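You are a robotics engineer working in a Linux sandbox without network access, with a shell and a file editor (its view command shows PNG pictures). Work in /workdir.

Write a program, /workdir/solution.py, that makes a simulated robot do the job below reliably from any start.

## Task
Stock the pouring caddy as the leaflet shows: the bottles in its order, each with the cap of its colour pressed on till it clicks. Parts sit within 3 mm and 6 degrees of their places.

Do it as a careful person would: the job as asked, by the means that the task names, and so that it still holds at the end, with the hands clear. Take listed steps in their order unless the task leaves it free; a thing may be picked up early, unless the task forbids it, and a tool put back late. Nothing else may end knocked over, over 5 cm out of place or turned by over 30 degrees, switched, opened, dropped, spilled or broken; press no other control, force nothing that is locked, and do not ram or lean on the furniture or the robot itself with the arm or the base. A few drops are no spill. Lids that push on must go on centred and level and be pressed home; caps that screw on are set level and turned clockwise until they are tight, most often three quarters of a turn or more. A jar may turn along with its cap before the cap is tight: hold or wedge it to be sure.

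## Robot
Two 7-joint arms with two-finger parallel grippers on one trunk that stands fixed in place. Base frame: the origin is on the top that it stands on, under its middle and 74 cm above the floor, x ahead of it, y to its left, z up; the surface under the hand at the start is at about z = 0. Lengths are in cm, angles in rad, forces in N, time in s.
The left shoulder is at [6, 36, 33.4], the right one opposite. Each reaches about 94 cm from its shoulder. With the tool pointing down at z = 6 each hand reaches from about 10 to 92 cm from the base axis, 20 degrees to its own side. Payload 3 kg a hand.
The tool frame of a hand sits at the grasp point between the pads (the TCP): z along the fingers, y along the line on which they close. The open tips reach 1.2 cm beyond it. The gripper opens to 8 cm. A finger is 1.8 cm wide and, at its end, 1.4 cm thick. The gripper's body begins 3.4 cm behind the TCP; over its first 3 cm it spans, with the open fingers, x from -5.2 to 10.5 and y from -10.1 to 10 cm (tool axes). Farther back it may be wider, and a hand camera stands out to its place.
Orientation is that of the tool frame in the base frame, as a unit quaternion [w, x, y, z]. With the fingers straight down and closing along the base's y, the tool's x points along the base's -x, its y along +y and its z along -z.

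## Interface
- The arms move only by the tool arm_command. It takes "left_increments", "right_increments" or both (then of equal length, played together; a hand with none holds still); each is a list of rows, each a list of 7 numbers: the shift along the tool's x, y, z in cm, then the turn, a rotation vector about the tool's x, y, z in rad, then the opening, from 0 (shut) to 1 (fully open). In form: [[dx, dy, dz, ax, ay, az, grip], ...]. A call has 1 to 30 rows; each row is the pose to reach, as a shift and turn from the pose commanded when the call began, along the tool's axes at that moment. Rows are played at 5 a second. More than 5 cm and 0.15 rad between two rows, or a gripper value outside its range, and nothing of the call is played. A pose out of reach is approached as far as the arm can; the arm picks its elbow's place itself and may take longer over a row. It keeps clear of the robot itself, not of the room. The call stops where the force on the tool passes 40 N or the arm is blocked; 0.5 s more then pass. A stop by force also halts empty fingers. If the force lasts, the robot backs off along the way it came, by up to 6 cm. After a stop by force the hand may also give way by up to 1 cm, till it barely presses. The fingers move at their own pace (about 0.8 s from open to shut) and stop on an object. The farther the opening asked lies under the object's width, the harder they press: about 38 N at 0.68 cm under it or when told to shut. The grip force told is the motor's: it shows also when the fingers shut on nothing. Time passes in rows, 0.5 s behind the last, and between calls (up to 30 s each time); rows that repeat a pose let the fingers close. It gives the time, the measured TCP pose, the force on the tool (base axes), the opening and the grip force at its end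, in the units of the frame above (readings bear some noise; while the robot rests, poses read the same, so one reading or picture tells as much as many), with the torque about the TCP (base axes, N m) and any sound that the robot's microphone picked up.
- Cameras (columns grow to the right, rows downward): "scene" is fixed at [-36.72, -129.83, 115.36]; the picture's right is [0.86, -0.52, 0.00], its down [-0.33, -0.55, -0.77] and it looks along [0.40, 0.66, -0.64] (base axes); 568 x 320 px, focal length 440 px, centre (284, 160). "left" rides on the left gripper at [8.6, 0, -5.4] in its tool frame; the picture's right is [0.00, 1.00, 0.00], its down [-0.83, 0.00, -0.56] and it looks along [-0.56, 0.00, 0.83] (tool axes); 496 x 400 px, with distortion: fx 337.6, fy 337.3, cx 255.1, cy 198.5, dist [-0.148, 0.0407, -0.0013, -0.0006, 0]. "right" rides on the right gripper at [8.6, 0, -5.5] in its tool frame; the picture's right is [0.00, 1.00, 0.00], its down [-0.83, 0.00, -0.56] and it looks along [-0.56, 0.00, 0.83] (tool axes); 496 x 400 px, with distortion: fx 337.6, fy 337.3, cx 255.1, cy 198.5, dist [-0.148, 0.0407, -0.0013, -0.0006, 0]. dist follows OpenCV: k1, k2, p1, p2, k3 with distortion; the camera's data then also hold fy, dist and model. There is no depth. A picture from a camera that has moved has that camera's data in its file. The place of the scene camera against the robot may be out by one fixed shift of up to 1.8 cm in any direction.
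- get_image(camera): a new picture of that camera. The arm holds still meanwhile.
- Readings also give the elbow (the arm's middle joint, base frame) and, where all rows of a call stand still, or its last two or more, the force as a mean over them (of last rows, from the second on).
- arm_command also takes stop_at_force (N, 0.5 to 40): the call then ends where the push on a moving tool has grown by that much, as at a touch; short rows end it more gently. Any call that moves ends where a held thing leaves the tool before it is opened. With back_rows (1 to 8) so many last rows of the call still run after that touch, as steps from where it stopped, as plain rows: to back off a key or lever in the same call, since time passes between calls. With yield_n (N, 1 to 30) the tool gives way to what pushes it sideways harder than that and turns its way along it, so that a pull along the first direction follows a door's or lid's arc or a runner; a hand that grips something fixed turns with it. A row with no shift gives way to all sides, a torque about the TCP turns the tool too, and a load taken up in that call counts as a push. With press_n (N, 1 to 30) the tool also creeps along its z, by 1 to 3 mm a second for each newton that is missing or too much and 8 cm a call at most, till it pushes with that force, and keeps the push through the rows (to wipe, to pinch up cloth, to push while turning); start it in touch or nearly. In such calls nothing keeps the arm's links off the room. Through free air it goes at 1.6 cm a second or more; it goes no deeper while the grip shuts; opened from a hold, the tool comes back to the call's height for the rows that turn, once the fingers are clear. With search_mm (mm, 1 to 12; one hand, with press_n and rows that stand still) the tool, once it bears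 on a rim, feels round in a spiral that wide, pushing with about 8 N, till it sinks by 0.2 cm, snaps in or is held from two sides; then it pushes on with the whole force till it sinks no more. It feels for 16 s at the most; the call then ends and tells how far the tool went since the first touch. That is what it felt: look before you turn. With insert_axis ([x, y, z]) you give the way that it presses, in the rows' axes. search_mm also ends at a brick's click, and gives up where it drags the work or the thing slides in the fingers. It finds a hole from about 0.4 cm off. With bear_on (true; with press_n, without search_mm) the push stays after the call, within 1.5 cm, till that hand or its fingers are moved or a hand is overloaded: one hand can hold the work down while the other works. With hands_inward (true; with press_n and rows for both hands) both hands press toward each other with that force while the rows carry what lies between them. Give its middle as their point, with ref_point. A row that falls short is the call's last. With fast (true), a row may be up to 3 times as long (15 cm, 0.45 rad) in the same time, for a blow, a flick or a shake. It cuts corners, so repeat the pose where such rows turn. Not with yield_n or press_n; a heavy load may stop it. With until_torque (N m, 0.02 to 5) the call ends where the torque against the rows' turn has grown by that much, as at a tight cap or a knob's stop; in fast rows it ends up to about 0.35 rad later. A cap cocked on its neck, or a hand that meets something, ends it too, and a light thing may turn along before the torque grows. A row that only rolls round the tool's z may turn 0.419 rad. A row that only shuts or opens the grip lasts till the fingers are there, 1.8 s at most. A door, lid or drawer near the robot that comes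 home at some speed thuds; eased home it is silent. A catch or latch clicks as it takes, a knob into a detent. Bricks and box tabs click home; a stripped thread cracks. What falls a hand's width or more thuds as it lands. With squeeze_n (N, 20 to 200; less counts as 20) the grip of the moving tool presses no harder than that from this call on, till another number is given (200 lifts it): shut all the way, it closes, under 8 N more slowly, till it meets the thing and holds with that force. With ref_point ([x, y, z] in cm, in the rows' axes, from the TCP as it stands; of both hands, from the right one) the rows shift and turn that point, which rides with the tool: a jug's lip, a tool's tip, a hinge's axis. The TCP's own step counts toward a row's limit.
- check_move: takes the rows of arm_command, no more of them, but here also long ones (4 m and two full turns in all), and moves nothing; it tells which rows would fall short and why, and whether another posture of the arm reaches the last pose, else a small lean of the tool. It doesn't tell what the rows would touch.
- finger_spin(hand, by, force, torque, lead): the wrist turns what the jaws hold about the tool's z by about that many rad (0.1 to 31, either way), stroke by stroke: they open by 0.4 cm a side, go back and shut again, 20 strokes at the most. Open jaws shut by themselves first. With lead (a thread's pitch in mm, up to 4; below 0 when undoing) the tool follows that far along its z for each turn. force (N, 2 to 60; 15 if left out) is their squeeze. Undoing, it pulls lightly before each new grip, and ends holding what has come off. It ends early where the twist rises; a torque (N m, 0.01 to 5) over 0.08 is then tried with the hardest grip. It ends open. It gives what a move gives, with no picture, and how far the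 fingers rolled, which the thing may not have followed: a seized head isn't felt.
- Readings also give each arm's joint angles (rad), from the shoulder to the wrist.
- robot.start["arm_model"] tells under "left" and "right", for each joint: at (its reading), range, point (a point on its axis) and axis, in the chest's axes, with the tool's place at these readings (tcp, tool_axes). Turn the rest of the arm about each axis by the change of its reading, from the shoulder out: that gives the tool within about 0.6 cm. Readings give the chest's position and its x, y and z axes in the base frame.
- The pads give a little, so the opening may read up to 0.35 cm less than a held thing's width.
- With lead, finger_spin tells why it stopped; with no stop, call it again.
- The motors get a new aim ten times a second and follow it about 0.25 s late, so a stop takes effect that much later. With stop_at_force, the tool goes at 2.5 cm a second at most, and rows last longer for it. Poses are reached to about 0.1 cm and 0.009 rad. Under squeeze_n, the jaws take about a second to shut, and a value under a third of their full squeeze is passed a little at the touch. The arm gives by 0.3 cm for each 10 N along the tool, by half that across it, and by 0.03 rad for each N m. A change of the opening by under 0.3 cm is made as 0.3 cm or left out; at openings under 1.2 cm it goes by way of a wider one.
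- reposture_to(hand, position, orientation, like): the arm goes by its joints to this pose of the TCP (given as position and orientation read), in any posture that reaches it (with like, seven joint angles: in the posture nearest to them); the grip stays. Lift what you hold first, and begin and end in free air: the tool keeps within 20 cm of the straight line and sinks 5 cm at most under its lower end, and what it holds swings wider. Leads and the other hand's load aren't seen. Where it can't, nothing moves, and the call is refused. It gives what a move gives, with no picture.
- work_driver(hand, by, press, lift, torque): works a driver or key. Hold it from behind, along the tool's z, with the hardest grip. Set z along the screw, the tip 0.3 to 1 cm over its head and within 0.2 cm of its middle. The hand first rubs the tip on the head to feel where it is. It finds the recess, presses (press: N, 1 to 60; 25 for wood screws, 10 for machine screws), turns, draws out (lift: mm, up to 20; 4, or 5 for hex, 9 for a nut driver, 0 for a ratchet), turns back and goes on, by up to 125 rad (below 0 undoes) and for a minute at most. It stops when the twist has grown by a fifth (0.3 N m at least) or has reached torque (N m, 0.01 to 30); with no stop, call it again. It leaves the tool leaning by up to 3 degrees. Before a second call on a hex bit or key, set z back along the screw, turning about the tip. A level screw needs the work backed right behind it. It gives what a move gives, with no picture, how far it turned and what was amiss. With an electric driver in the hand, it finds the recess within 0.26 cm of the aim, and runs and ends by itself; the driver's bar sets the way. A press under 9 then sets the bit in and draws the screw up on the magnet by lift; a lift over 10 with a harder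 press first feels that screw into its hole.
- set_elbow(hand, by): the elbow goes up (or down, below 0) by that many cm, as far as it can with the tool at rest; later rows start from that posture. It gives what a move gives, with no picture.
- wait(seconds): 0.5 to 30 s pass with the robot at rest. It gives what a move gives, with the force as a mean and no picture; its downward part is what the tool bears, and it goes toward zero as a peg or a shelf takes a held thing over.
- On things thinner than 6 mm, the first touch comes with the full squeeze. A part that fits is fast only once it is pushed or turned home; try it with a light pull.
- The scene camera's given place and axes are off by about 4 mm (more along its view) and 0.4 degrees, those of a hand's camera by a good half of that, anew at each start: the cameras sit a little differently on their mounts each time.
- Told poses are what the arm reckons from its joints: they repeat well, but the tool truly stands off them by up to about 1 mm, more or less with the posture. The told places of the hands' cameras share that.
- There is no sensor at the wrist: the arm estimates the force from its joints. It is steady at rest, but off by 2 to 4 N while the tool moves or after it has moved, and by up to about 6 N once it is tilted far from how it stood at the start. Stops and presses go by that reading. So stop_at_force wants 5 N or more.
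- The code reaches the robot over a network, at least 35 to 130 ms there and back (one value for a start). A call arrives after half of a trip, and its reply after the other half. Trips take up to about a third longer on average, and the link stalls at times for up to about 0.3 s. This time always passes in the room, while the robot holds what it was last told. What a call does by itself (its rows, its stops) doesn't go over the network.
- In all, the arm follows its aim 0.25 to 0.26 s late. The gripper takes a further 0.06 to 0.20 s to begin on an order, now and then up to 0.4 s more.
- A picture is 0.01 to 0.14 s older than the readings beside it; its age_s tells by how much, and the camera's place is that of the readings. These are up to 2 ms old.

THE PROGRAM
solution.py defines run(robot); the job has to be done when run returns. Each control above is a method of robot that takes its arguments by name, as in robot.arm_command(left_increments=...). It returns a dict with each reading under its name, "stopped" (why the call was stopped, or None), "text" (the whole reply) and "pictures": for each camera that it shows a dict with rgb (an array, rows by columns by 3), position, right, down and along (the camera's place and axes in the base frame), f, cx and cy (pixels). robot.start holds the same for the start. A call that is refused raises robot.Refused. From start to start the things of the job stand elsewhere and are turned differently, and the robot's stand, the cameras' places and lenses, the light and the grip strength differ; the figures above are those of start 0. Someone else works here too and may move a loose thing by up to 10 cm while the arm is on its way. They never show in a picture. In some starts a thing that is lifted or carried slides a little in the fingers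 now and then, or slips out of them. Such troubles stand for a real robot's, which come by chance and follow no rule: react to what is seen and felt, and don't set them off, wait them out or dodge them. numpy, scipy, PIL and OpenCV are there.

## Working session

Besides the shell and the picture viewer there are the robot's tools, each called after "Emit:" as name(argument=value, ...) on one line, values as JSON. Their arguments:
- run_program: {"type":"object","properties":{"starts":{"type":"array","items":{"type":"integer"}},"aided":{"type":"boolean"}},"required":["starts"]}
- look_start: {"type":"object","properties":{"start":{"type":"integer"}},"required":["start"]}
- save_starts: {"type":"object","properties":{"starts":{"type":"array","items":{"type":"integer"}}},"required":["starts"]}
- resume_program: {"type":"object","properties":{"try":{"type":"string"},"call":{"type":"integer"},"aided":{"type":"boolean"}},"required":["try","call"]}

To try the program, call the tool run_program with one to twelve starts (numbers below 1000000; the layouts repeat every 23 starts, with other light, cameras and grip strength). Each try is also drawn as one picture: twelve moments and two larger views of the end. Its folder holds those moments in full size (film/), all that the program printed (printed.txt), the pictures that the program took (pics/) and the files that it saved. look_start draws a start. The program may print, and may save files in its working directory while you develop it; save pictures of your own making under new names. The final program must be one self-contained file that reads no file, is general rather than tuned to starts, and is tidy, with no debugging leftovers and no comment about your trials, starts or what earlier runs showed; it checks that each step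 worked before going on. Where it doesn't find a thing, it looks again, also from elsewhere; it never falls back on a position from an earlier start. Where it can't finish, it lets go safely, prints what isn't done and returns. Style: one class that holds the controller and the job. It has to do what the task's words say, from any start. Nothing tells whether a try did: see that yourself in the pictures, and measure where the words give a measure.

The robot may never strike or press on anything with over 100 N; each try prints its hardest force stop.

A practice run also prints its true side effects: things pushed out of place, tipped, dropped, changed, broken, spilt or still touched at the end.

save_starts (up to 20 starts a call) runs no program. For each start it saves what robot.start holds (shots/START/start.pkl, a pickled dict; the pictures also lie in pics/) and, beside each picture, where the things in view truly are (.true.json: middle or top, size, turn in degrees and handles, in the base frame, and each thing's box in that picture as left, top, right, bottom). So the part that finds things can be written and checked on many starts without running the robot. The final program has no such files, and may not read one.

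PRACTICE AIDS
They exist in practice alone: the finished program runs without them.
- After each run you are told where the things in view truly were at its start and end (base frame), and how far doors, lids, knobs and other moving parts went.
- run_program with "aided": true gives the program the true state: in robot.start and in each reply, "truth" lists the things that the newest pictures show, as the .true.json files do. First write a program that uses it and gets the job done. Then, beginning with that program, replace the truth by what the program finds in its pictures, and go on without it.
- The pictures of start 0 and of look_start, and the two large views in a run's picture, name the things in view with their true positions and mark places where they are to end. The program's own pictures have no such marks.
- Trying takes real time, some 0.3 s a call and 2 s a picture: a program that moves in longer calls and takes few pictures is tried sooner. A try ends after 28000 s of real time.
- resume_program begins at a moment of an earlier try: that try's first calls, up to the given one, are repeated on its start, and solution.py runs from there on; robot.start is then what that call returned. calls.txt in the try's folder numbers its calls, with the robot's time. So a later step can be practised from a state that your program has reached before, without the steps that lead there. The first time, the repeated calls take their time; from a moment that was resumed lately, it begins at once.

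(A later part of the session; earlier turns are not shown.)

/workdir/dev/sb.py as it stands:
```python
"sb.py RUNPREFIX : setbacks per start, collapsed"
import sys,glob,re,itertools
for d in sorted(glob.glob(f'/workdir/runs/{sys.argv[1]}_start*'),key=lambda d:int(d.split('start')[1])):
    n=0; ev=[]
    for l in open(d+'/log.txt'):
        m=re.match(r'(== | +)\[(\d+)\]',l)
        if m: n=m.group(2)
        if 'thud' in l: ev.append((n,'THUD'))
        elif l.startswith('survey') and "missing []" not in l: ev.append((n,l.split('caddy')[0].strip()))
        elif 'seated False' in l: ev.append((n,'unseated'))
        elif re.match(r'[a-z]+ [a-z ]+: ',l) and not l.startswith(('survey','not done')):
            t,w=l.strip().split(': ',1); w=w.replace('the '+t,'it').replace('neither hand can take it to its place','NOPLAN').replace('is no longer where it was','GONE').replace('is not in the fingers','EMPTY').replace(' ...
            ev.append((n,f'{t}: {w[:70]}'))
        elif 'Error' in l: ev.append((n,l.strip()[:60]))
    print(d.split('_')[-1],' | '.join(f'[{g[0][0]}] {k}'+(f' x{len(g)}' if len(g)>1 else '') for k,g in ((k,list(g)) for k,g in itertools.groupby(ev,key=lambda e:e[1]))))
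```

```bash
cd /workdir; python3 dev/sb.py 030 | grep start90; n=$(grep -n "orange cap does not go in" runs/030_start90/log.txt | head -1 | cut -d: -f1); sed -n "$((n-14)),$((n+45))p" runs/030_start90/log.txt | cut -c1-170 | grep -v "resight\|^=="
```

```text
start90 [331] yellow cap: it EMPTY | [506] orange cap: it does not go in x4
  [476] face orange cap [ 0.   -0.15  0.15  0.  ] lean 90 -> 90 orange cap err [-0.2   0.16 -0.05] tilt 90
  [476] pick orange cap [45.5   0.06  0.85] right lean 45 w1.7 cost 4.7 q[ 0.56  0.52 -0.06  1.88  0.65  1.35  0.59] cpu 0.3
  [489] settle x0 miss [-0.06  0.02  0.03] rot [-0.13  0.04 -0.38] orange cap err [-0.02  0.03 -0.05] tilt 90
  [491] put seat [35.57 33.97  9.1 ] cost 5.9 q[ 0.91  0.68  0.27  1.88 -0.04 -0.17 -0.21]
  [496] aim [0.25 0.29 0.29] gap 1.62 dgrip [-0.    0.   -0.01] [ 0.04  0.95 -0.03] dhost [ 0.02 -0.02 -0.  ] orange cap err [-0.03  0.01  0.06] tilt 1 orange bottle err 
  [499] aim [0.24 0.25 0.26] gap 1.62 dgrip [-0.   -0.   -0.01] [-0.04  0.73  0.04] dhost [-0.03  0.   -0.  ] orange cap err [0.03 0.02 0.06] tilt 1 orange bottle err [ 0
  [503] settle x3 miss [0.01 0.04 0.02] rot [0.26 0.14 0.34] 
  [504] STOP arm_command: stopped in row 3 (right hand): touch
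  [505] TEXT the right tool went since the first touch: [0.02, 0.13, 0.02]
  [506] STOP arm_command: stopped in row 5 (right hand): touch
orange cap: the orange cap does not go in
  [507] put seat [35.57 33.95  9.09] cost 5.9 q[ 0.9   0.69  0.28  1.88 -0.05 -0.21 -0.21]
  [510] aim [0.25 0.26 0.26] gap 1.62 dgrip [-0.   -0.   -0.01] [-0.05  0.43  0.05] dhost [ 0.02 -0.02 -0.  ] orange cap err [-0.05 -0.03  0.06] tilt 1 orange bottle err 
  [513] aim [0.23 0.23 0.23] gap 1.62 dgrip [-0.   -0.   -0.01] [ 0.01  0.24 -0.01] dhost [-0.04  0.01 -0.  ] orange cap err [0.01 0.   0.08] tilt 2 orange bottle err [ 0
  [514] settle x0 miss [-0.01  0.02 -0.02] rot [ 0.22  0.07 -0.2 ] 
  [515] STOP arm_command: stopped in row 3 (right hand): touch
  [516] TEXT the right tool went since the first touch: [0.16, 0.54, 0.08]
  [517] STOP arm_command: stopped in row 4 (right hand): touch
orange cap: the orange cap does not go in
  [518] put seat [35.55 33.94  9.08] cost 6.5 q[ 0.9   0.69  0.29  1.89 -0.06 -0.23 -0.21]
  [521] aim [0.24 0.24 0.24] gap 1.62 dgrip [-0.   -0.   -0.01] [ 0.    0.22 -0.  ] dhost [-0.03  0.01  0.  ] orange cap err [-0.04  0.01  0.1 ] tilt 1 orange bottle err 
  [524] aim [0.23 0.23 0.23] gap 1.62 dgrip [ 0. -0. -0.] [-0.02  0.17  0.02] dhost [ 0.02 -0.01  0.01] orange cap err [-0.07 -0.09 -0.  ] tilt 2 orange bottle err [ 0.34
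  [525] settle x0 miss [ 0.01 -0.01  0.04] rot [ 0.   -0.24 -0.05] 
  [526] STOP arm_command: stopped in row 4 (right hand): touch
  [527] TEXT the right tool went since the first touch: [0.07, 0.56, 0.08]
  [528] STOP arm_command: stopped in row 4 (right hand): touch
orange cap: the orange cap does not go in
  [529] put stopover [35.2   3.99  0.85] cost 11.7 q[ 0.27  0.17  0.82  2.5  -1.49  0.75 -0.81]
  [534] aim [0.45 0.48 0.5 ] gap 1.62 dgrip [ 0.01  0.   -0.  ] [-0.02  0.69 -0.01] dhost None orange cap err [-0.04  0.    0.11] tilt 88 
  [537] aim [0.41 0.43 0.43] gap 1.62 dgrip [-0.    0.   -0.01] [-0.01 -0.12 -0.01] dhost None orange cap err [-0.06 -0.03  0.  ] tilt 88 
  [538] settle x0 miss [ 0.05  0.04 -0.02] rot [-0.16 -0.21 -0.11] 
  [539] STOP arm_command: stopped in row 5 (right hand): touch
  [539] release at [ -0.38 -29.92  -8.15] F [-4.3 -2.2  1.3]
  [552] locate orange cap [0.   0.46] [34.07  3.64  0.85] lean 90 level True base None orange cap err [-0.03  0.14  0.05] tilt 90 cpu 7
  [558] face orange cap [-0.02  0.    0.74  0.  ] lean 90 -> 90 
  [558] pick orange cap [34.03  3.6   0.85] right lean 45 w1.7 cost 5.1 q[ 1.27  0.12 -0.13  2.53 -1.45  0.69 -0.73] cpu 0.3
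  [567] settle x0 miss [-0.   -0.03 -0.02] rot [-0.05  0.03 -0.29] orange cap err [-0.06  0.01  0.05] tilt 90
  [569] put seat [35.54 33.95  9.09] cost 6.2 q[ 0.91  0.69  0.21  1.85 -0.47 -0.17  0.2 ]
  [573] aim [0.3  0.32 0.32] gap 1.58 dgrip [-0.03  0.   -0.04] [ 0.03 -0.15 -0.03] dhost [-0.05  0.01  0.  ] orange cap err [-0.07 -0.    0.04] tilt 2 orange bottle err 
  [576] aim [0.24 0.24 0.25] gap 1.58 dgrip [-0.   -0.   -0.01] [ 0.02  0.29 -0.02] dhost [-0.02  0.    0.  ] orange cap err [-0.03  0.03  0.04] tilt 2 orange bottle err 
  [581] settle x4 miss [ 0.01 -0.06 -0.01] rot [-0.11  0.15  0.3 ] 
  [582] STOP arm_command: stopped in row 3 (right hand): touch
  [583] TEXT the right tool went since the first touch: [-0.02, 0.06, 0.01]
  [584] STOP arm_command: stopped in row 4 (right hand): touch
orange cap: the orange cap does not go in
  [585] put seat [35.47 33.96  9.09] cost 7.9 q[ 0.91  0.69  0.23  1.87 -0.33 -0.17  0.07]
  [588] aim [0.3 0.3 0.3] gap 1.60 dgrip [-0.   -0.   -0.01] [ 0.05  0.19 -0.05] dhost [-0.19  0.03 -0.01] orange cap err [-0.07 -0.02  0.11] tilt 2 orange bottle err [ 0
```

```bash
cd /workdir; sed -n '/\[491\] put seat/,/\[600\]/p' runs/030_start90/log.txt | grep "aim\|HEARD\|release" | head -16 | sed 's/.*dhost/dhost/' | cut -c1-220; grep -n "orange bottle" runs/030_start90/log.txt | grep -v aim | cut -c1-200 | head; cat dev/v.py
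```

```text
dhost [ 0.02 -0.02 -0.  ] orange cap err [-0.03  0.01  0.06] tilt 1 orange bottle err [ 0.4  -0.05 -0.  ] tilt 0
dhost [-0.03  0.   -0.  ] orange cap err [0.03 0.02 0.06] tilt 1 orange bottle err [ 0.37 -0.05 -0.01] tilt 0
dhost [ 0.02 -0.02 -0.  ] orange cap err [-0.05 -0.03  0.06] tilt 1 orange bottle err [ 0.39  0.03 -0.01] tilt 0
dhost [-0.04  0.01 -0.  ] orange cap err [0.01 0.   0.08] tilt 2 orange bottle err [ 0.35  0.04 -0.02] tilt 0
dhost [-0.03  0.01  0.  ] orange cap err [-0.04  0.01  0.1 ] tilt 1 orange bottle err [ 0.32  0.05 -0.01] tilt 0
dhost [ 0.02 -0.01  0.01] orange cap err [-0.07 -0.09 -0.  ] tilt 2 orange bottle err [ 0.34  0.05 -0.01] tilt 0
dhost None orange cap err [-0.04  0.    0.11] tilt 88 
dhost None orange cap err [-0.06 -0.03  0.  ] tilt 88 
  [539] release at [ -0.38 -29.92  -8.15] F [-4.3 -2.2  1.3]
dhost [-0.05  0.01  0.  ] orange cap err [-0.07 -0.    0.04] tilt 2 orange bottle err [ 0.29  0.06 -0.01] tilt 0
dhost [-0.02  0.    0.  ] orange cap err [-0.03  0.03  0.04] tilt 2 orange bottle err [ 0.27  0.06 -0.01] tilt 0
dhost [-0.19  0.03 -0.01] orange cap err [-0.07 -0.02  0.11] tilt 2 orange bottle err [ 0.08  0.09 -0.02] tilt 0
dhost [-0.11  0.    0.01] orange cap err [-0.08 -0.02  0.02] tilt 2 orange bottle err [-0.02  0.09 -0.01] tilt 0
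  [594] HEARD snap
  [594] release at [0.06 0.16 0.1 ] F [-1.4 -0.8  0. ]
50:== [144] t=202 real=354 orange bottle
51:  [144] pick orange bottle [44.12 59.12  4.9 ] left lean 20 w2.26 cost 2.0 q[-0.31  0.07 -0.2   2.24 -0.08  1.17 -0.21] cpu 0.8
52:  [147] resight orange bottle 0.23 d [0.   0.08 0.   0.   0.   0.  ]
53:  [150] resight orange bottle 0.22 d [ 0.02 -0.02  0.    0.    0.    0.  ]
54:  [151] settle x0 miss [ 0.02 -0.03 -0.03] rot [-0.24 -0.3  -0.2 ] orange bottle err [0.04 0.08 0.  ] tilt 0
61:  [168] seated orange bottle True [0.16 0.15 0.05] [-0.07  0.05 -0.    0.03  0.51  0.  ] orange bottle err [-0.11 -0.03 -0.  ] tilt 0
412:  [947] seated orange bottle True [0.24 0.18 0.06] [ 0.11 -0.03 -0.02 -0.76 -0.2   0.  ] 
"v.py RUN a:b|i,j cols scale [crop=x0,y0,x1,y1] [draw] : montage of a run's pictures -> pics/m.png"
from lib import *
import os
class Run:
    def __init__(s,name):
        s.dir=sorted(glob.glob(f'/workdir/runs/{name}'))[-1]; d=pickle.load(open(s.dir+'/rec.pkl','rb')); s.log,s.first,s.notes,s.states=d['log'],d['first'],dict(d['notes']),d['states']
        s.files=sorted((f for f in glob.glob(s.dir+'/pics/*.png') if not os.path.basename(f).startswith('000')),key=lambda f:int(os.path.basename(f).split('_')[0]))
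        s.shots=[i+s.first for i,(n,k,r) in enumerate(s.log) if n=='get_image']; s.files=s.files[-len(s.shots):]
    def reading(s,n):
        rd={}
        for nm,k,r in s.log[:n-s.first+1]:
            if isinstance(r,dict): rd.update(r)
        return rd
    def world(s,n):
        st=s.notes[n]; c=CaddyStocker(type('R',(),dict(start=s.reading(n))))
        for t,(p,b) in zip(c.things,st['things']): t.pose,t.base=p,None if b is None else c.things[b]
        c.mount,c.wood=st['mount'],st['wood']; c.load=st['load'] and Load(c.things[st['load'][0]],st['load'][1],Grip(*st['load'][2]))
        for h in HANDS: c.opening[h]=float(c.read(h,'finger_gap'))
        return c
    def picture(s,n):
        c=s.world(n); h=s.log[n-s.first][1]['camera']; d=dict(s.log[n-s.first][2]['pictures'][h]); d['rgb']=cv2.imread(s.files[s.shots.index(n)])[...,::-1].copy()
        T=c.tool(h); arms=arm_solids(OTHER[h],c.posture(OTHER[h]),-3.4)+arm_solids(h,c.posture(h))[:12]
        return Picture(d,h,T,c.mount[h],finger_solids(T,c.read(h,'finger_gap'))+TRUNK+arms,c.wood[h])
    def truth(s,n): return s.log[n-s.first][2].get('truth')
    def pick(s,spec):
        if ':' in spec: a,b=map(int,spec.split(':')); return [n for n in s.shots if a<=n<=b]
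        return [min(s.shots,key=lambda n:abs(n-int(k))) for k in spec.split(',')]
if __name__=='__main__':
    R=Run(sys.argv[1]); ims=[]; sc=float(sys.argv[4]); o=dict((a+'=').split('=')[:2] for a in sys.argv[5:])
    for n in R.pick(sys.argv[2]):
        P=R.picture(n); c=R.world(n)
        T=[t for t in c.things if t.pose is not None and t is not c.leaflet]+([c.held()] if c.load and c.load.hand==P.hand else []) if 'draw' in o else []
        im=cv2.resize(P.data['rgb'],None,fx=sc,fy=sc,interpolation=cv2.INTER_CUBIC if sc>1 else cv2.INTER_AREA)
        for t in T:
            if P.shows(t.probes).any():
                pts=outline(P,t,c.solids(t))[0]
                for u in (P.project(pts)+.5)*sc-.5 if len(pts) else []: cv2.circle(im,tuple(np.int32(u*16)),10,(0,255,0),-1,shift=4)
        im=np.ascontiguousarray(im[::-1,::-1])
        if 'crop' in o: x0,y0,x1,y1=(int(int(v)*sc) for v in o['crop'].split(',')); im=im[y0:y1,x0:x1].copy()
        cv2.putText(im,str(n),(3,14),0,.5,(255,0,0),1); ims.append(im)
    mont(ims,int(sys.argv[3]),'/workdir/pics/m.png',1)
```

```bash
cd /workdir; cat src/50_motion.py
```

```text
# ------------------------------------------------------------------------ controller and job

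CRUISE = 13.5  # Height above which hands and loads cross the table.
ATTEMPTS, PASSES, TIME_LIMIT = 12, 3, 6000
# Until the room has been seen, the arms keep out of the far part of the table and from beside it.
UNSEEN_ROOM = [box((64, -200, 0), (200, 200, 200)), box((CLEAR_AHEAD, -200, 0), (200, 200, 30)), *sides(-44, 44)]
BEHIND_TABLE = box((-200, -200, -0.5), (0, 200, 0))
# A way to bring a hand down on a thing in that pose: from which posture, with the other arm in which,
# and the direction from which it makes the last stretch.
Reach = namedtuple("Reach", "cost hand grip pose posture park lift")
# How a hand leaves again: along lift up to a level, then straight to the place at which it started in that posture.
WayOut = namedtuple("WayOut", "lift level start posture")
Load = namedtuple("Load", "thing hand grip")


def cheapest(reaches):
    return min(reaches, key=lambda reach: reach.cost, default=None)


class Setback(Exception):
    """A step did not work."""


class CaddyStocker:
    """Drives the robot and does the job."""

    def __init__(self, robot):
        self.robot = robot
        self.reading = dict(robot.start)
        self.rng = np.random.default_rng(0)
        self.opening = dict.fromkeys(HANDS, FULL_GAP)
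        self.mount = {hand: CAMERA.copy() for hand in HANDS}
        self.wood = dict.fromkeys(HANDS, WOOD)
        self.pad_views = {hand: [] for hand in HANDS}
        self.shunned = {hand: [] for hand in HANDS}
        self.caddy, self.rack, self.leaflet = Thing(CADDY, "brown"), Thing(RACK, "wood"), Thing(LEAFLET, "white")
        self.stock = stock_list(self.caddy)
        self.things = [self.caddy, self.rack, self.leaflet, *self.stock]
        self.room_solids = UNSEEN_ROOM
        self.grid = self.free = None         # Points on the table, and which of them have nothing strange on them.
        self.way_out = {}                    # For a hand that is down, how it came there.
        self.load = None
        self.last_seen = {}
        self.missed = defaultdict(list)      # For a thing, the poses in which the fingers did not get it.
        self.unfaced = {thing for thing in self.stock if thing.shape is CAP}  # Their mouths may be at either end.
        self.faint = set()                   # Things that are hard to see, so that not seeing them means little.
        self.given_up = set()                # Lost things that have been searched for in vain.
        self.done = set()
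        self.setbacks = self.misses = 0      # Setbacks with the thing that is due, and since the last pick.
        self.heard = ""

    # ---- talking to the robot

    def call(self, control, **arguments):
        """Runs a control and returns why it was stopped, if it was."""
        try:
            reply = getattr(self.robot, control)(**arguments)
        except self.robot.Refused as refusal:
            raise Setback(f"{control} was refused: {refusal}") from refusal
        self.reading.update(reply)
        self.heard += reply.get("heard") or ""
        return reply["stopped"]

    def read(self, hand, name):
        return np.array(self.reading[f"{hand}_{name}"], float)

    def tool(self, hand):
        pose = shift(*self.read(hand, "position"))
        pose[:3, :3] = Rotation.from_quat(np.roll(self.read(hand, "orientation"), -1)).as_matrix()
        return pose

    def posture(self, hand):
        return self.read(hand, "joint angles")

    def play(self, hand, steps, **options):
        rows = [[*map(float, step), self.opening[hand] / FULL_GAP] for step in steps]
        return self.call("arm_command", **{f"{hand}_increments": rows}, **options)

    def glide(self, hand, *goals, stride=3.0, start=None, **options):
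        """Moves the tool along straight lines through the goals, by at most stride for each row; tells why it did not arrive.

        The moves count from where the tool is, or from start: where it would be if nothing pressed on it.
        """
        rows, start = [np.zeros(6)], self.tool(hand) if start is None else start
        for goal in goals:
            way = six_of(inverse(start) @ goal) - rows[-1]
            count = int(max(norm(way[:3]) / stride, norm(way[3:]) / min(0.1, stride / 5))) + 1
            rows += list(rows[-1] + np.linspace(0, way, min(count, 30 // len(goals)) + 1)[1:])
        stopped = self.play(hand, rows[1:], **options)
        return stopped or not self.has_reached(hand, goals[-1]) and f"the {hand} arm falls short"

    def has_reached(self, hand, goal):
        miss = six_of(inverse(goal) @ self.tool(hand))
        return norm(miss[:3]) < 0.45 and norm(miss[3:]) < 0.04

    def approach(self, hand, *goals, **options):
        """Like glide, but not to arrive is a setback, after which the arm shuns the postures of that way down."""
        stopped = self.glide(hand, *goals, **options)
        if not self.has_reached(hand, goals[-1]):
            self.shunned[hand] += [self.posture(hand), self.way_out[hand].posture]
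            raise Setback(stopped)

    def set_fingers(self, hand, opening, **options):
        self.opening[hand] = float(np.clip(opening, 0, FULL_GAP))
        self.play(hand, [np.zeros(6)], **options)

    # ---- planning motions

    def solids(self, *without):
        return [solid for thing in self.things if thing.pose is not None and thing not in without for solid in thing.solids]

    def scene(self, hand, other, level, *without):
        """The solids and the zones that an arm must keep clear of, with the other in that posture and the table at that level."""
        arm = arm_solids(OTHER[hand], other)
        return (Solids(TRUNK + arm + self.room_solids + self.solids(*without) + [floor_at(level)]),
                Solids(FOOT_ZONES + [solid._replace(pad=solid.pad + BERTH) for solid in arm]))

    def carries(self, hand):
        return self.load is not None and self.load.hand == hand

    def spheres(self, hand):
        """The hand, with its load."""
        spheres = hand_spheres(self.opening[hand])
        return with_load(spheres, self.load.thing, self.load.grip) if self.carries(hand) else spheres

    def is_at(self, hand, posture):
        return np.abs(self.posture(hand) - posture).max() < 0.2

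    def parks(self, hand):
        """Where the arm can wait, the nearest first."""
        return sorted(PARKS, key=lambda park: norm(park - self.posture(hand)))

    def aversion(self, hand, postures, other):
        """High for postures at a joint's limit, folded, close to the other arm's shoulder, and where the robot would not go before."""
        wrists, shoulder = carry(link_frames(hand, postures)[:, 8], [(0, 0, -13)]), link_spheres(link_frames(OTHER[hand], other), (1, 2))
        costs = 4 * ramp(-sphere_gap(wrists, np.array([12]), *shoulder), -2.5, 5) + 4 * np.exp(-limit_room(postures) / 0.04).sum(1)
        elbow, roll, wrist = postures[:, 3], np.abs(postures[:, 4]), postures[:, 5]
        costs += 4 * ramp(elbow, 2.95, 0.12) + 8 * ramp(elbow, 2.78, 0.12) * ramp(-np.abs(roll - 1.6), -0.5, 0.2)
        costs += 2 * ramp(-wrist, -0.2, 0.5) * ramp(roll, 1.1, 0.6)
        return costs + sum(4 * (np.abs(postures - shunned).max(1) < 0.4) for shunned in self.shunned[hand])

    def effort(self, hand, postures, park):
        """The cost of going to each posture, with the other arm parked there."""
        return posture_cost(postures, self.posture(hand)) + self.aversion(hand, postures, park) + 0.5 * (not self.is_at(OTHER[hand], park))

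    def route(self, hand, goal):
        """Postures from the present one to the goal between which the arm can swing freely, high over the table."""
        ends, spheres, other = np.array([self.posture(hand), goal]), self.spheres(hand), self.posture(OTHER[hand])
        scenes = self.scene(hand, other, 0), [Solids([floor_at(CRUISE - 1.5)] + (self.held().solids if self.carries(OTHER[hand]) else []))]
        end_room = [arm_room(hand, ends, spheres, *scene) - slack for scene, slack in zip(scenes, (0.1, 1.0))]

        def spare(postures):
            """The room beyond what is wanted, which is less near the ends."""
            away = np.abs(postures[:, None] - ends).max(2)
            return np.min([arm_room(hand, postures, spheres, *scene) - np.minimum(1.5, (room + 4 * away).min(1))
                           for scene, room in zip(scenes, end_room)], axis=0)

        def scatter(centres, width):
            """Roomy postures around the centres."""
            postures = centres + self.rng.normal(size=centres.shape) * self.rng.uniform(0.15, width, (len(centres), 1)) * (1, 0.8, 0.6, 0.8, 0.6, 0.7, 1)
            postures = np.clip(postures, JOINT_LOW + 0.1, JOINT_HIGH - 0.1)
            return postures[(spare(postures) > 1) & (link_frames(hand, postures)[:, 8, 2, 3] < 70)]

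        def vias(stage, tips):
            """Postures around the straight way, at first the best of them, and later also some around the tips."""
            line = ends[0] + self.rng.uniform(size=(500, 1)) * (goal - ends[0])
            postures = scatter(line + self.rng.uniform(-0.7, 1.5, (500, 1)).clip(0) * (DRAWN_IN - line) * (DRAWN_IN != 0), 1.0)
            postures = postures[np.argsort(norm(postures[:, None] - ends).sum(1) + 0.4 * self.aversion(hand, postures, other))]
            return np.vstack([postures[::stage][:20], *(scatter(self.rng.choice(own, 100), 0.6)[:20] for own in tips if stage > 2)])

        if points := join(ends, vias, spare):
            return points
        raise Setback(f"no free way for the {hand} arm")

    def stray(self, hand, posture):
        """How far the arm's links are from where they are in that posture."""
        frames = link_frames(hand, np.array([posture, self.posture(hand)]))
        return norm(frames[0, :, :3, 3] - frames[1, :, :3, 3])[[4, 5, 8]].max()

    def reposture(self, hand, posture):
        """Goes to a posture by the joints or, where the robot refuses that, by leading the tool along the same way."""
        pose, start = tool_at(hand, posture), self.posture(hand)
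        try:
            stopped = self.call("reposture_to", hand=hand, position=pose[:3, 3].tolist(), like=posture.tolist(),
                                orientation=np.roll(Rotation.from_matrix(pose[:3, :3]).as_quat(), 1).tolist())
        except Setback:
            for via in np.linspace(start, posture, int(np.abs(posture - start).max() / 0.3) + 2)[1:]:
                if (stopped := self.glide(hand, tool_at(hand, via))) or self.stray(hand, via) > 8:
                    break
        if stopped:
            raise Setback(stopped)

    def swing(self, hand, goal):
        """Brings the arm to a posture, planning anew whenever it has left the route."""
        for slack in (2.5, 2.5, 6, 6, 6):
            points = self.route(hand, goal)
            legs = [np.linspace(a, b, int(np.abs(b - a)[:6].max() / 0.9) + 2)[1:] for a, b in zip(points, points[1:])]
            for posture in np.vstack(legs):
                self.reposture(hand, posture)
                if not self.is_at(hand, posture):
                    break
            if self.stray(hand, goal) < slack and norm((self.tool(hand) - tool_at(hand, goal))[:3, 3]) < 1:
                return
        raise Setback(f"the {hand} arm has not reached its posture")

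    def park(self, hand, posture):
        for _ in range(3):
            with suppress(Setback):
                if not self.is_at(hand, posture):
                    self.swing(hand, posture)
        if not self.is_at(hand, posture):
            raise Setback(f"the {hand} arm cannot get out of the way")

    def travel(self, hand, goal, park):
        """Parks the other arm, if need be after making way for it, and brings this one to a posture."""
        try:
            self.park(OTHER[hand], park)
        except Setback:
            self.park(hand, self.parks(hand)[0])
            self.park(OTHER[hand], park)
        try:
            self.swing(hand, goal)
        except Setback:
            self.shunned[hand].append(goal)
            raise

    def come_down(self, hand, goal, lift, distance, **options):
        """Brings a hand to that distance from the goal, in the direction of lift, and notes the way back."""
        hover = shift(*distance * lift) @ goal
        self.way_out.setdefault(hand, WayOut(lift, hover[2, 3], self.tool(hand)[:3, 3], self.posture(hand)))
        self.approach(hand, hover, stride=1.5, **options)

    def rise(self, hand):
        """Takes a hand back the way it came down, also if its load slips out meanwhile."""
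        if hand in self.way_out:
            lift, level, start, _ = self.way_out.pop(hand)
            for _ in range(2):
                tool = self.tool(hand)
                goals = shift(*max(level - tool[2, 3], 0) * lift / lift[2]) @ tool, shift(*start - tool[:3, 3]) @ tool
                if "left the tool" not in (self.glide(hand, *goals, stride=1.2) or ""):
                    break
```

```bash
cd /workdir/dev; export OMP_NUM_THREADS=1; python3 v.py 030_start90 496,499,576,588 2 2.4 draw crop=140,130,380,330; sed -n '/\[476\] face/,/\[496\]/p' ../runs/030_start90/log.txt | cut -c1-240
```

```text
  [476] face orange cap [ 0.   -0.15  0.15  0.  ] lean 90 -> 90 orange cap err [-0.2   0.16 -0.05] tilt 90
  [476] pick orange cap [45.5   0.06  0.85] right lean 45 w1.7 cost 4.7 q[ 0.56  0.52 -0.06  1.88  0.65  1.35  0.59] cpu 0.3
  [485] resight orange cap 0.60 d [-0.    0.05  0.26  1.46  0.    0.  ]
  [488] resight orange cap 0.55 d [-0.    0.04 -0.05  0.68 -0.    0.  ]
  [489] settle x0 miss [-0.06  0.02  0.03] rot [-0.13  0.04 -0.38] orange cap err [-0.02  0.03 -0.05] tilt 90
  [491] put seat [35.57 33.97  9.1 ] cost 5.9 q[ 0.91  0.68  0.27  1.88 -0.04 -0.17 -0.21]
  [496] aim [0.25 0.29 0.29] gap 1.62 dgrip [-0.    0.   -0.01] [ 0.04  0.95 -0.03] dhost [ 0.02 -0.02 -0.  ] orange cap err [-0.03  0.01  0.06] tilt 1 orange bottle err [ 0.4  -0.05 -0.  ] tilt 0
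```

View /workdir/pics/m.png

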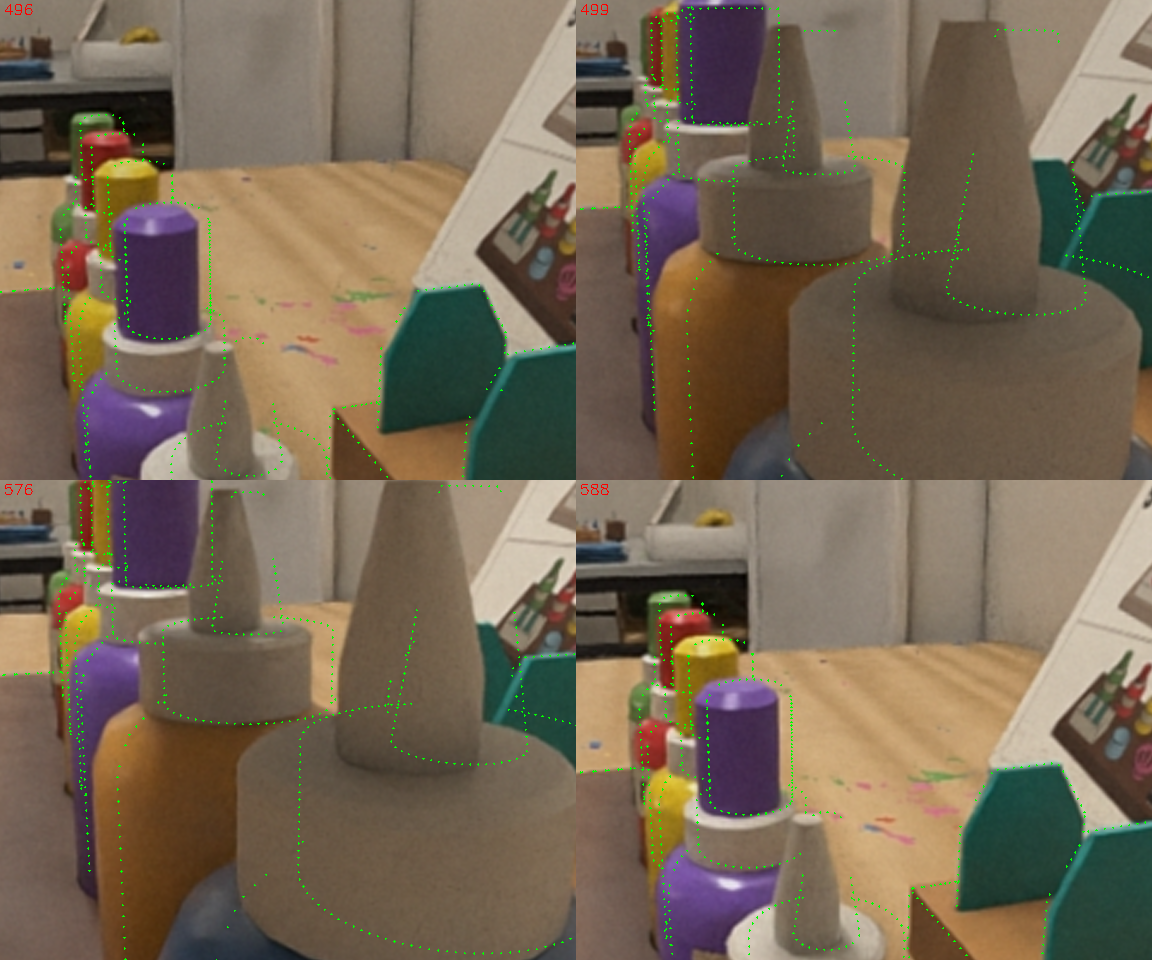

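```bash
cd /workdir; cat src/40_vision.py
```

```text
# ------------------------------------------------------------------------------------ vision

# A tone is (log red/green, log blue/green, log brightness), taken against the table's own tone.
WOOD = np.array([0.17, -0.29, 5.1])
# Glossy things mirror the table, so each colour lies on a ray from it: the ray's end, where on it
# the colour sets in, and its range of brightness.
COLOURS = {
    "green": ((-0.43, -0.20), 0.35, (-2, 2)), "red": ((0.78, 0.18), 0.30, (-2, 2)),
    "yellow": ((-0.03, -0.75), 0.35, (-0.9, 2)), "purple": ((0.08, 0.82), 0.45, (-2, 2)),
    "orange": ((0.12, -0.30), 0.45, (-0.9, 2)), "blue": ((-0.52, 0.58), 0.55, (-2, 2)),
    "pink": ((0.36, 0.52), 0.45, (-2, 2)), "sky": ((-0.38, 0.43), 0.68, (-2, 2)),
    "teal": ((-0.64, 0.21), 0.40, (-2, 2)), "white": ((-0.15, 0.24), 0.55, (-0.6, 2)),
    "black": ((-0.14, 0.30), 0.55, (-3, -0.5)), "brown": ((0.02, 0.17), 0.40, (-3, -0.2))}
MUTED = ("white", "black", "brown")
# Woods lie in a patch round a tone instead.
WOODS = {"wood": ((0, 0), 0.12, -0.9), "birch": ((0.04, -0.02), 0.16, -1.2)}
CELL = 0.4  # Side of a cell in maps of the table.
CLEAR_AHEAD, CLEAR_ASIDE = 49, 102  # Where nothing has been seen, furniture is assumed from this far on.
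TRUST = 0.35  # What edges count without the colour, for a thing that is expected there.
Fit = namedtuple("Fit", "score pose")


def tones_of(rgb):
    logs = np.log(rgb + 10)
    return np.stack([logs[..., 0] - logs[..., 1], logs[..., 2] - logs[..., 1], logs.mean(-1)], axis=-1)


def ramp(values, middle, width):
    return np.clip((values - middle) / width + 0.5, 0, 1)


def likeness(tones, colour):
    """How much tones are like a colour, from 0 to 1."""
    if colour in WOODS:
        middle, width, darkest = WOODS[colour]
        return ramp(-norm(tones[..., :2] - middle), -width, 0.06) * ramp(tones[..., 2], darkest, 0.3)
    end, onset, (darkest, lightest) = COLOURS[colour]
    length = np.hypot(*end)
    along = (tones[..., 0] * end[0] + tones[..., 1] * end[1]) / length
    aside = (tones[..., 0] * end[1] - tones[..., 1] * end[0]) / length
    like = ramp(along / length, onset, 0.25) * ramp(0.06 + 0.17 * along - np.abs(aside), 0, 0.08)
    if colour in MUTED:
        like *= ramp(-along, -length - 0.14, 0.08)
    if colour == "black":
        like = np.maximum(like, ramp(-tones[..., 2], 1.25, 0.2) * ramp(-norm(tones[..., :2] - np.multiply(end, 0.45)), -0.16, 0.08))
    return like * ramp(tones[..., 2], darkest, 0.2) * ramp(-tones[..., 2], -lightest, 0.2)


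def sample(image, pixels):
    flat = pixels.reshape(-1, 2).astype(np.float32)
    rows = np.resize(flat, (len(flat) // 512 + 1, 512, 2))
    values = cv2.remap(image, rows, None, cv2.INTER_LINEAR, borderMode=cv2.BORDER_REPLICATE)
    return values.reshape(-1, *image.shape[2:])[:len(flat)].reshape(pixels.shape[:-1] + image.shape[2:])


@dataclass(eq=False)
class Picture:
    """A hand camera's picture, with the tool's pose and the parts of the robot that may hide things."""
    data: dict
    hand: str
    tool: np.ndarray
    mount: np.ndarray
    robot: list
    wood: np.ndarray = field(default_factory=WOOD.copy)

    @property
    def eye(self):
        return (self.tool @ self.mount)[:3, 3]

    @cached_property
    def rgb(self):
        return cv2.GaussianBlur(np.asarray(self.data["rgb"], np.float32), (0, 0), 0.6)

    def project(self, points):
        x, y, depth = carry(inverse(self.tool @ self.mount), points).T
        x, y = (np.clip(value / np.maximum(depth, 1e-3), -3, 3) for value in (x, y))
        k1, k2, p1, p2, k3 = self.data["dist"]
        r2 = x * x + y * y
        gain = 1 + r2 * (k1 + r2 * (k2 + r2 * k3)) + 2 * (p1 * y + p2 * x)
        return np.c_[(x * gain + p2 * r2) * self.data["f"] + self.data["cx"], (y * gain + p1 * r2) * self.data["fy"] + self.data["cy"]]

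    def shows(self, points, solids=(), alike=()):
        """Which points are in the frame, not hidden by the robot or by the solids, and not in front of those alike in colour."""
        pixels = self.project(points)
        shown = ((pixels > 3) & (pixels < np.array(np.shape(self.data["rgb"])[1::-1]) - 4)).all(1)
        for hiders, grow, beyond in ((self.robot, 0.15, 0), (solids, -0.07, 0), (alike, 0.1, 1)):
            if len(hiders) and shown.any():
                shown[shown] = ~Solids(hiders).hide(self.eye, points[shown] + beyond * (points[shown] - self.eye), grow)
        return shown

    def tones(self, points):
        return tones_of(sample(self.rgb, self.project(points))) - self.wood

    def balance(self, solids):
        """Measures the table's tone in this picture's light."""
        points = table_grid((0, self.eye[1] - 40), (46, self.eye[1] + 40), 1.0).reshape(-1, 3)
        tones = self.tones(points[self.shows(points, solids)]) + self.wood
        for width in (0.16, 0.12, 0.08):
            near = tones[norm(tones[:, :2] - self.wood[:2]) < width]
            if len(near) > 60:
                self.wood = np.median(near[near[:, 2] > np.percentile(near[:, 2], 80) - 0.35], axis=0)


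def disc(size):
    return cv2.getStructuringElement(cv2.MORPH_ELLIPSE, (size, size))


def table_grid(low, high, cell=CELL):
    return np.stack(np.meshgrid(np.arange(low[0], high[0], cell), np.arange(low[1], high[1], cell), 0.0, indexing="ij"), -1)[:, :, 0]


def outline(picture, thing, solids):
    """Where the thing's edges should be seen: points, their outward normals in the picture, their parts."""
    eye = carry(inverse(thing.pose), [picture.eye])[0]
    pieces = []
    for index, part in enumerate(thing.shape.parts):
        ahead = unit(np.clip(eye, part.points.min(0), part.points.max(0)) - eye)
        right = unit(np.cross(ahead, (0.31, 0.53, 0.79)))
        rays = (part.points - eye) @ np.c_[right, np.cross(ahead, right), ahead]
        hull = cv2.convexHull(np.float32(1000 * rays[:, :2] / rays[:, 2:]), returnPoints=False).ravel()
        corners = part.points[np.r_[hull, hull[0]]]
        sides = np.diff(corners, axis=0)
        run = np.r_[0, np.cumsum(norm(np.cross(sides, unit(corners[:-1] + sides / 2 - eye))))]
        step = max(3 * norm(part.points.mean(0) - eye) / picture.data["f"], run[-1] / 130)
        places = np.interp(np.arange(step / 2, run[-1], step), run, np.arange(len(run)))
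        side = places.astype(int)
        pieces.append((corners[side] + sides[side] * (places - side)[:, None], unit(sides[side]), np.full(len(side), index)))
    points, tangents, parts = (np.concatenate(column) for column in zip(*pieces))
    points, tangents = carry(thing.pose, points), tangents @ thing.pose[:3, :3].T
    shown = picture.shows(points, list(solids) + thing.solids)
    points, tangents = points[shown], tangents[shown]
    along = unit(picture.project(points + 0.01 * tangents) - picture.project(points))
    return points, np.c_[along[:, 1], -along[:, 0]], parts[shown]


def edge_profiles(picture, thing, points, normals, parts, span):
    """Along each normal, pixel by pixel: how much the picture has the wanted edge, and its exact offset."""
    offsets = np.arange(-span - 5, span + 6)
    pixels = picture.project(points)[:, None] + offsets[:, None] * normals[:, None]
    sideways = np.c_[-normals[:, 1], normals[:, 0]][:, None]
    rgb = sum(sample(picture.rgb, pixels + step * sideways) for step in (-1.3, 0, 1.3)) / 3
    change = np.gradient(rgb, axis=1)
    slope = norm(change)
    before, here, after = slope[:, 4:-6], slope[:, 5:-5], slope[:, 6:-4]
    strength = here / (rgb[:, 5:-5].mean(-1) + 40)
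    scores = strength ** 2 / (strength ** 2 + 0.04 ** 2) * (0.8 + 0.2 * np.tanh(strength / 0.2)) * (here >= before) * (here > after)
    for index, part in enumerate(thing.shape.parts):
        own = parts == index
        if part.light:
            scores[own] *= np.where(change[own, 5:-5].sum(-1) * part.light < 0, 1, 0.2)
        if part.colour:
            like = likeness(tones_of(rgb[own]) - picture.wood, thing.colour if part.colour == "own" else part.colour)
            inside, outside = np.maximum(like[:, 1:-9], like[:, 3:-7]), like[:, 8:-2]
            scores[own] *= (0.3 + 0.7 * inside) * (1 - 0.7 * outside)
    return scores, offsets[5:-5] + 0.5 * (before - after) / np.minimum(before - 2 * here + after, -1e-6)


def fit(thing, pictures, solids, spread, axes=np.eye(4)):
    """The pose in which the thing's edges match the pictures best, and how well, from 0 to 1.

    spread tells how far the present pose may be off: shifts along and turns about the axes,
    which pass through the thing's middle unless they are given with an origin of their own.
    """
    pivot = axes if axes[:3, 3].any() else shift(*thing.middle) @ axes
    spread, start, moved = np.array(spread, float), thing.pose, np.zeros(6)
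    for first in (True, False, False):
        thing = replace(thing, pose=pivot @ motion(moved * spread) @ inverse(pivot) @ start)
        nudges = [pivot @ motion(step) @ inverse(pivot) for step in 1e-3 * np.diag(spread)]
        seen = [(picture, *outline(picture, thing, solids)) for picture in pictures if picture.shows(thing.probes).any()]
        seen = [view for view in seen if len(view[1]) > 10]
        if not seen:
            return Fit(0.0, start)
        jacobian = np.vstack([np.transpose([((picture.project(carry(nudge, points)) - picture.project(points)) * normals).sum(1) * 1e3
                                            for nudge in nudges]) for picture, points, normals, _ in seen])
        span = int(np.clip(2.5 * norm(jacobian).max(), 5, 40)) if first else 5
        scores, offsets = (np.vstack(column) for column in zip(*(edge_profiles(view[0], thing, *view[1:], span) for view in seen)))
        rows, step = np.arange(len(scores)), np.zeros(6)
        if first:
            guesses = np.random.default_rng(0).normal(size=(1200, 6)) * np.linspace(0, 1.5, 1200)[:, None] * (spread > 0)
            blurred = ndimage.grey_dilation(scores, structure=-0.9 / (1 + span / 4) * np.abs(np.arange(-span // 3, span // 3 + 1))[None])
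            columns = np.clip(np.rint(guesses @ jacobian.T).astype(int) + span, 0, 2 * span)
            step = guesses[np.argmax(blurred[rows, columns].mean(1) - 0.004 * norm(guesses) ** 2)]
        for width in (2.5, 2.0, 1.5, 1.2, 1.0):
            pull = scores * np.exp(-0.5 * ((offsets - (jacobian @ step)[:, None]) / width) ** 2)
            weights, targets = pull.max(1), offsets[rows, pull.argmax(1)]
            weighted = jacobian.T * weights / 1.5 ** 2
            step = np.linalg.solve(weighted @ jacobian + np.eye(6), weighted @ targets - moved)
        moved = moved + step
    return Fit(weights.sum() / (len(weights) + 5), pivot @ motion(moved * spread) @ inverse(pivot) @ start)


def sight(thing, pictures, solids, spread, axes=np.eye(4), trust=0.0):
    """Like fit, with a score that also counts how well the thing's colour fills its outline, or else only by the share trust."""
    found = fit(thing, pictures, solids, spread, axes)
    probes = carry(found.pose, thing.shape.probes)
    fill = np.concatenate([likeness(picture.tones(probes), thing.colour)[picture.shows(probes, solids)] for picture in pictures])
    return found._replace(score=found.score * (trust + (1 - trust) * fill.sum() / (len(fill) + 1)))


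def best_of(sightings):
    return max(sightings, key=lambda sighting: sighting.score, default=Fit(0.0, None))


def clearest(expected, *others):
    """The expected sighting, unless another is clearly better."""
    best = best_of(others)
    return best if best.score > 1.25 * expected.score + 0.02 else expected


def sliding(thing, reach):
    """The spread of a thing that may have slid and turned on a level surface."""
    is_round = thing.shape.spins == ROUND and abs(thing.pose[2, 2]) > 0.9
    return reach, reach, 0, 0, 0, 0 if is_round else reach / (0.4 + 0.6 * thing.shape.radius)


def tumbling(thing, reach):
    """The spread of a thing that may have moved in any way, and its axes."""
    roll = 0 if thing.shape.spins == ROUND else reach / (0.4 + 0.6 * norm(thing.shape.points[:, :2]).max())
    swing = reach / (0.4 + 0.6 * thing.shape.radius)
    return (reach, reach, reach * (0.6 + 0.25 * thing.shape.radius), swing, swing, roll), thing.pose @ shift(*thing.shape.middle)


@lru_cache(40)
def colour_mask(picture, colour):
    """How like the colour each pixel is.

    Birch, which has the table's tone, must also stand out as a light strip; a white patch with its surround may be the black canvas's back.
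    """
    tones = np.float32(tones_of(picture.rgb) - picture.wood)
    mask = likeness(tones, colour)
    if colour == "birch":
        mask *= ramp(cv2.morphologyEx(cv2.medianBlur(tones[..., 2], 5), cv2.MORPH_TOPHAT, disc(25)), 0.10, 0.14)
    if colour == "black":
        mask = np.maximum(mask, cv2.dilate(cv2.erode(np.float32(likeness(tones, "white")), disc(11)), disc(31)))
    return np.float32(mask)


def colour_map(pictures, colour, grid, height, solids, alike=(), views=1):
    """How like the colour the pictures show the grid's points, raised to a height: less in too few views, nan in none."""
    points = grid + height * UP
    coarse = points[::2, ::2].reshape(-1, 3)
    total, seen = np.zeros((2, *grid.shape[:2]), np.float32)
    for picture in pictures:
        shown = picture.shows(coarse, solids, alike).reshape(points[::2, ::2].shape[:2])
        shown = shown.repeat(2, 0).repeat(2, 1)[:grid.shape[0], :grid.shape[1]]
        if shown.any():
            total[shown] += sample(colour_mask(picture, colour), picture.project(points[shown]))
            seen += shown
    return total / np.where(seen, np.maximum(seen, views), np.nan)


def best_footprints(votes, grid, corners, angles, count):
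    """The poses on the grid in which a footprint has most votes inside it and fewest around it."""
    size = int(norm(corners[:, :2]).max() / CELL) + 4
    scores = []
    for angle in angles:
        cells = carry(turn("z", angle), corners)[:, 1::-1] / CELL + size
        inside = cv2.fillConvexPoly(np.zeros((2 * size + 1,) * 2, np.float32), cv2.convexHull(np.int32(cells * 16)), 1, shift=4)
        ring = cv2.dilate(inside, np.ones((7, 7))) - cv2.dilate(inside, np.ones((3, 3)))
        scores.append(cv2.filter2D(np.nan_to_num(votes), -1, inside / inside.sum() - ring / ring.sum(), borderType=cv2.BORDER_CONSTANT))
    best, angle = np.max(scores, axis=0), np.take(angles, np.argmax(scores, axis=0))
    peaks = np.argwhere((best == ndimage.maximum_filter(best, 9)) & (best > max(0.08, 0.4 * best.max())))
    return [shift(*grid[i, j]) @ turn("z", angle[i, j]) for i, j in sorted(peaks.tolist(), key=lambda peak: -best[tuple(peak)])[:count]]


def likely_poses(thing, rest, pictures, grid, solids, alike, count):
    """The poses of that rest in which the pictures have the thing's colour."""
    corners = carry(rest, thing.shape.points)
    votes = colour_map(pictures, thing.colour, grid, corners[:, 2].min() + min(np.ptp(corners[:, 2]) / 2, 4), solids, alike)
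    steps = 1 if thing.shape.spins == ROUND and abs(rest[2, 2]) > 0.9 else int(6 + thing.shape.radius)
    flips = around(1 if thing.shape.spins > 1 and rest[2, 2] > 0.9 or thing.shape is CAP else 2)
    return [pose @ turn("z", flip) @ rest for pose in best_footprints(votes, grid, corners, around(steps) / 2, count) for flip in flips]


def misfit(shape, poses, solids):
    """For each pose how far a thing of that shape floats or is sunk; the solids have holes, so sinking into them counts less."""
    points = carry(poses, shape.skin)
    over_table, over_solids = points[..., 2].min(1), Solids(solids).room(points, np.zeros(1))
    return np.max([np.minimum(over_table, over_solids), -over_table, -0.3 * over_solids], axis=0)


def tumbled_poses(thing, pictures, grid, solids, alike):
    """Poses of any kind in which the pictures have the thing's colour: random tries, of which the best of each place breed."""
    shape, rng = thing.shape, np.random.default_rng(0)
    heights = np.arange(0.15, 13, CELL)
    cloud = np.nan_to_num(np.dstack([colour_map(pictures, thing.colour, grid, height, solids, alike, 2.5) for height in heights]))
    origin = grid[0, 0] + heights[0] * UP
    seeds = origin + CELL * np.argwhere(cloud >= 0.6 * ndimage.uniform_filter(cloud, (3, 3, 1)).max())
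    body = np.vstack([part.points for part in shape.parts if part.colour != "white"])
    centre, half = (body.max(0) + body.min(0)) / 2, np.ptp(body, axis=0) / 2
    rim = body[rng.permutation(len(body))[:40]] - centre
    inner, outer = np.vstack([rim * (1 - 0.25 / half.clip(0.3)), shape.probes[:30] - centre]), rim * (1 + 0.6 / half)

    def colour_at(points):
        return ndimage.map_coordinates(cloud, ((carry(poses, points) - origin) / CELL).T, order=1, mode="nearest").mean(0)

    poses = motion(np.c_[seeds[rng.integers(len(seeds), size=12000)], Rotation.random(12000, rng).as_rotvec()])
    for step in (1.0, 0.7, 0.5, 0.3, 0.2, 0):
        costs = 0.5 * colour_at(outer) - colour_at(inner)
        poses, costs = poses[np.argsort(costs)[:2000]], np.sort(costs)[:2000]
        poses = poses[np.argsort(costs + 0.1 * misfit(shape, poses @ shift(*-centre), solids))]
        places = np.c_[poses[:, :3, 3] / (2 + shape.radius), 1.2 * poses[:, :3, 2] * np.sign(poses[:, :1, 2])]
        poses = poses[np.sort(np.unique(np.rint(places), axis=0, return_index=True)[1])[:100]]
        if step:
            nudges = rng.normal(size=(40, 6)) * np.linspace(0, step, 40)[:, None] * np.repeat((1, 1.5 / shape.radius), 3)
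            poses = (poses @ motion(nudges)[:, None]).reshape(-1, 4, 4)
    return [pose @ flip @ shift(*-centre) for pose in poses[:14] for flip in (UPRIGHT, ON_HEAD)]


def laid_down(shape, pose):
    """The nearest pose in which a thing of that shape rests on a level surface."""
    turns = turn("z", around(720)) if shape.spins == ROUND else shape.turns
    ups = (np.array(shape.lies)[:, None] @ turns)[..., 2, :3].reshape(-1, 3) @ pose[:3, :3].T
    best, middle = np.argmax(ups[:, 2]), carry(pose, [shape.middle])[0]
    righting = motion(np.r_[middle, unit(np.cross(ups[best], UP)) * np.arccos(min(ups[best, 2], 1))]) @ shift(*-middle)
    pose = righting @ pose @ inverse(turns[best % len(turns)])
    return shift(z=min(SURFACES - carry(pose, shape.points)[:, 2].min(), key=abs)) @ pose


def apart(shape, pose, other):
    """How far a thing's outline in one pose is from that in the other."""
    return norm(carry(pose, shape.points)[:, None] - carry(other, shape.points)).min(1).max()


def sight_fallen(thing, pictures, grid, solids, alike, doubted):
    """The best sighting of a thing that may have gone from its pose to anywhere on the grid; the doubted poses count less."""
    shape, rng = thing.shape, np.random.default_rng(0)

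    def judge(pose, reach, is_level=False):
        guess = replace(thing, pose=pose)
        score, pose = fit(guess, pictures, solids, *((sliding(guess, reach),) if is_level else tumbling(guess, reach)))
        probes = carry(pose, shape.probes)
        shown = np.array([picture.shows(probes, solids, alike) for picture in pictures])
        fill = np.sum(shown * [sample(colour_mask(picture, thing.colour), picture.project(probes)) for picture in pictures])
        score *= fill / max(shown.sum(), 1.8 * len(probes)) * shown.mean(1).max()
        score *= 0.7 ** sum(apart(shape, pose, other) < 1 for other in doubted)
        return Fit(score / (1 + (misfit(shape, pose[None], solids)[0] / 0.8) ** 2), pose)

    pool = [judge(pose, 0.4) for pose in tumbled_poses(thing, pictures, grid, solids, alike)]
    pool += [judge(pose, 0.6, True) for rest in shape.rests for level in SURFACES
             for pose in likely_poses(thing, shift(z=level) @ rest, pictures, grid, solids, alike, 2)]
    if thing.pose is not None:
        pool += [judge(shift(z=level - carry(thing.pose, shape.points)[:, 2].min()) @ thing.pose, 0.6, True) for level in SURFACES]
    for reach in (0.6, 0.5, 0.4, 0.3, 0.15):
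        leaders = []
        for _, pose in sorted(pool, key=lambda sighting: -sighting.score):
            if len(leaders) < 12 * reach and all(apart(shape, pose, leader) > 1.2 for leader in leaders):
                leaders.append(pose)
        for pose in leaders:
            spread, axes = tumbling(replace(thing, pose=pose), reach)
            nudges = motion(rng.normal(size=(5, 6)) * spread * np.linspace(0, 2, 5)[:, None])
            pool += [judge(laid_down(shape, pose), reach, True)] + [judge(nudged, reach) for nudged in axes @ nudges @ inverse(axes) @ pose]
    score, pose = best_of(pool)
    level = best_of(judge(laid_down(shape, pose), reach, True) for reach in (0.15, 0.4))
    return Fit(score, level.pose if level.score > np.interp(apart(shape, pose, level.pose), (0.5, 2), (0.6, 1)) * score else pose)


def openness(picture, thing, solids):
    """Above 0 if the picture has a mouth where the thing's should be, below if it has a closed face; 0 if it does not show that side."""
    _, rim, inside, shade = thing.shape.mouth
    points = carry(thing.pose, np.vstack([rim, inside]))
    if unit(picture.eye - points.mean(0)) @ unit(points.mean(0) - thing.middle) < 0.35 or picture.shows(points, solids).mean() < 0.9:
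        return 0.0
    brightness = picture.tones(points)[:, 2]
    return np.percentile(brightness[:len(rim)], 30) - (np.median(brightness[len(rim):]) if len(inside) else 0) - shade


def sides(right, left):
    """Solids for what may stand beside the stretch of table that has been seen."""
    return [box((CLEAR_AHEAD, left, 0), (200, 200, 200)), box((-100, max(left + 15, CLEAR_ASIDE), 0), (200, 200, 200)),
            box((CLEAR_AHEAD, -200, 0), (200, right, 200)), box((-100, -200, 0), (200, min(right - 15, -CLEAR_ASIDE), 200))]


def chart_table(pictures, grid, solids):
    """From where the table's wood shows: its free cells, and solids for the walls and for strange things."""
    wood = colour_map(pictures, "wood", grid, 0, [solid._replace(pad=1.5) for solid in solids])
    speck = disc(9)
    low, high = np.percentile(grid[ndimage.binary_opening(wood > 0.5, speck)], (0.05, 99.95), axis=0)
    table = ((grid >= low) & (grid <= high)).all(-1)
    labels, count = ndimage.label(ndimage.binary_opening(table & (wood < 0.5), speck))
    room = [box((high[0], -200, 0), (200, 200, 200)), *sides(low[1], high[1])]
    for label in range(1, count + 1):
        middle, size, degrees = cv2.minAreaRect(np.float32(grid[labels == label][:, :2]))
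        if (labels == label).sum() * CELL ** 2 > 15:
            room.append(Solid(shift(*middle, 3) @ turn("z", np.radians(degrees)), np.array([*size, 6]) / 2, False, 0.7))
    return table & np.isfinite(wood) & (labels == 0), room
```

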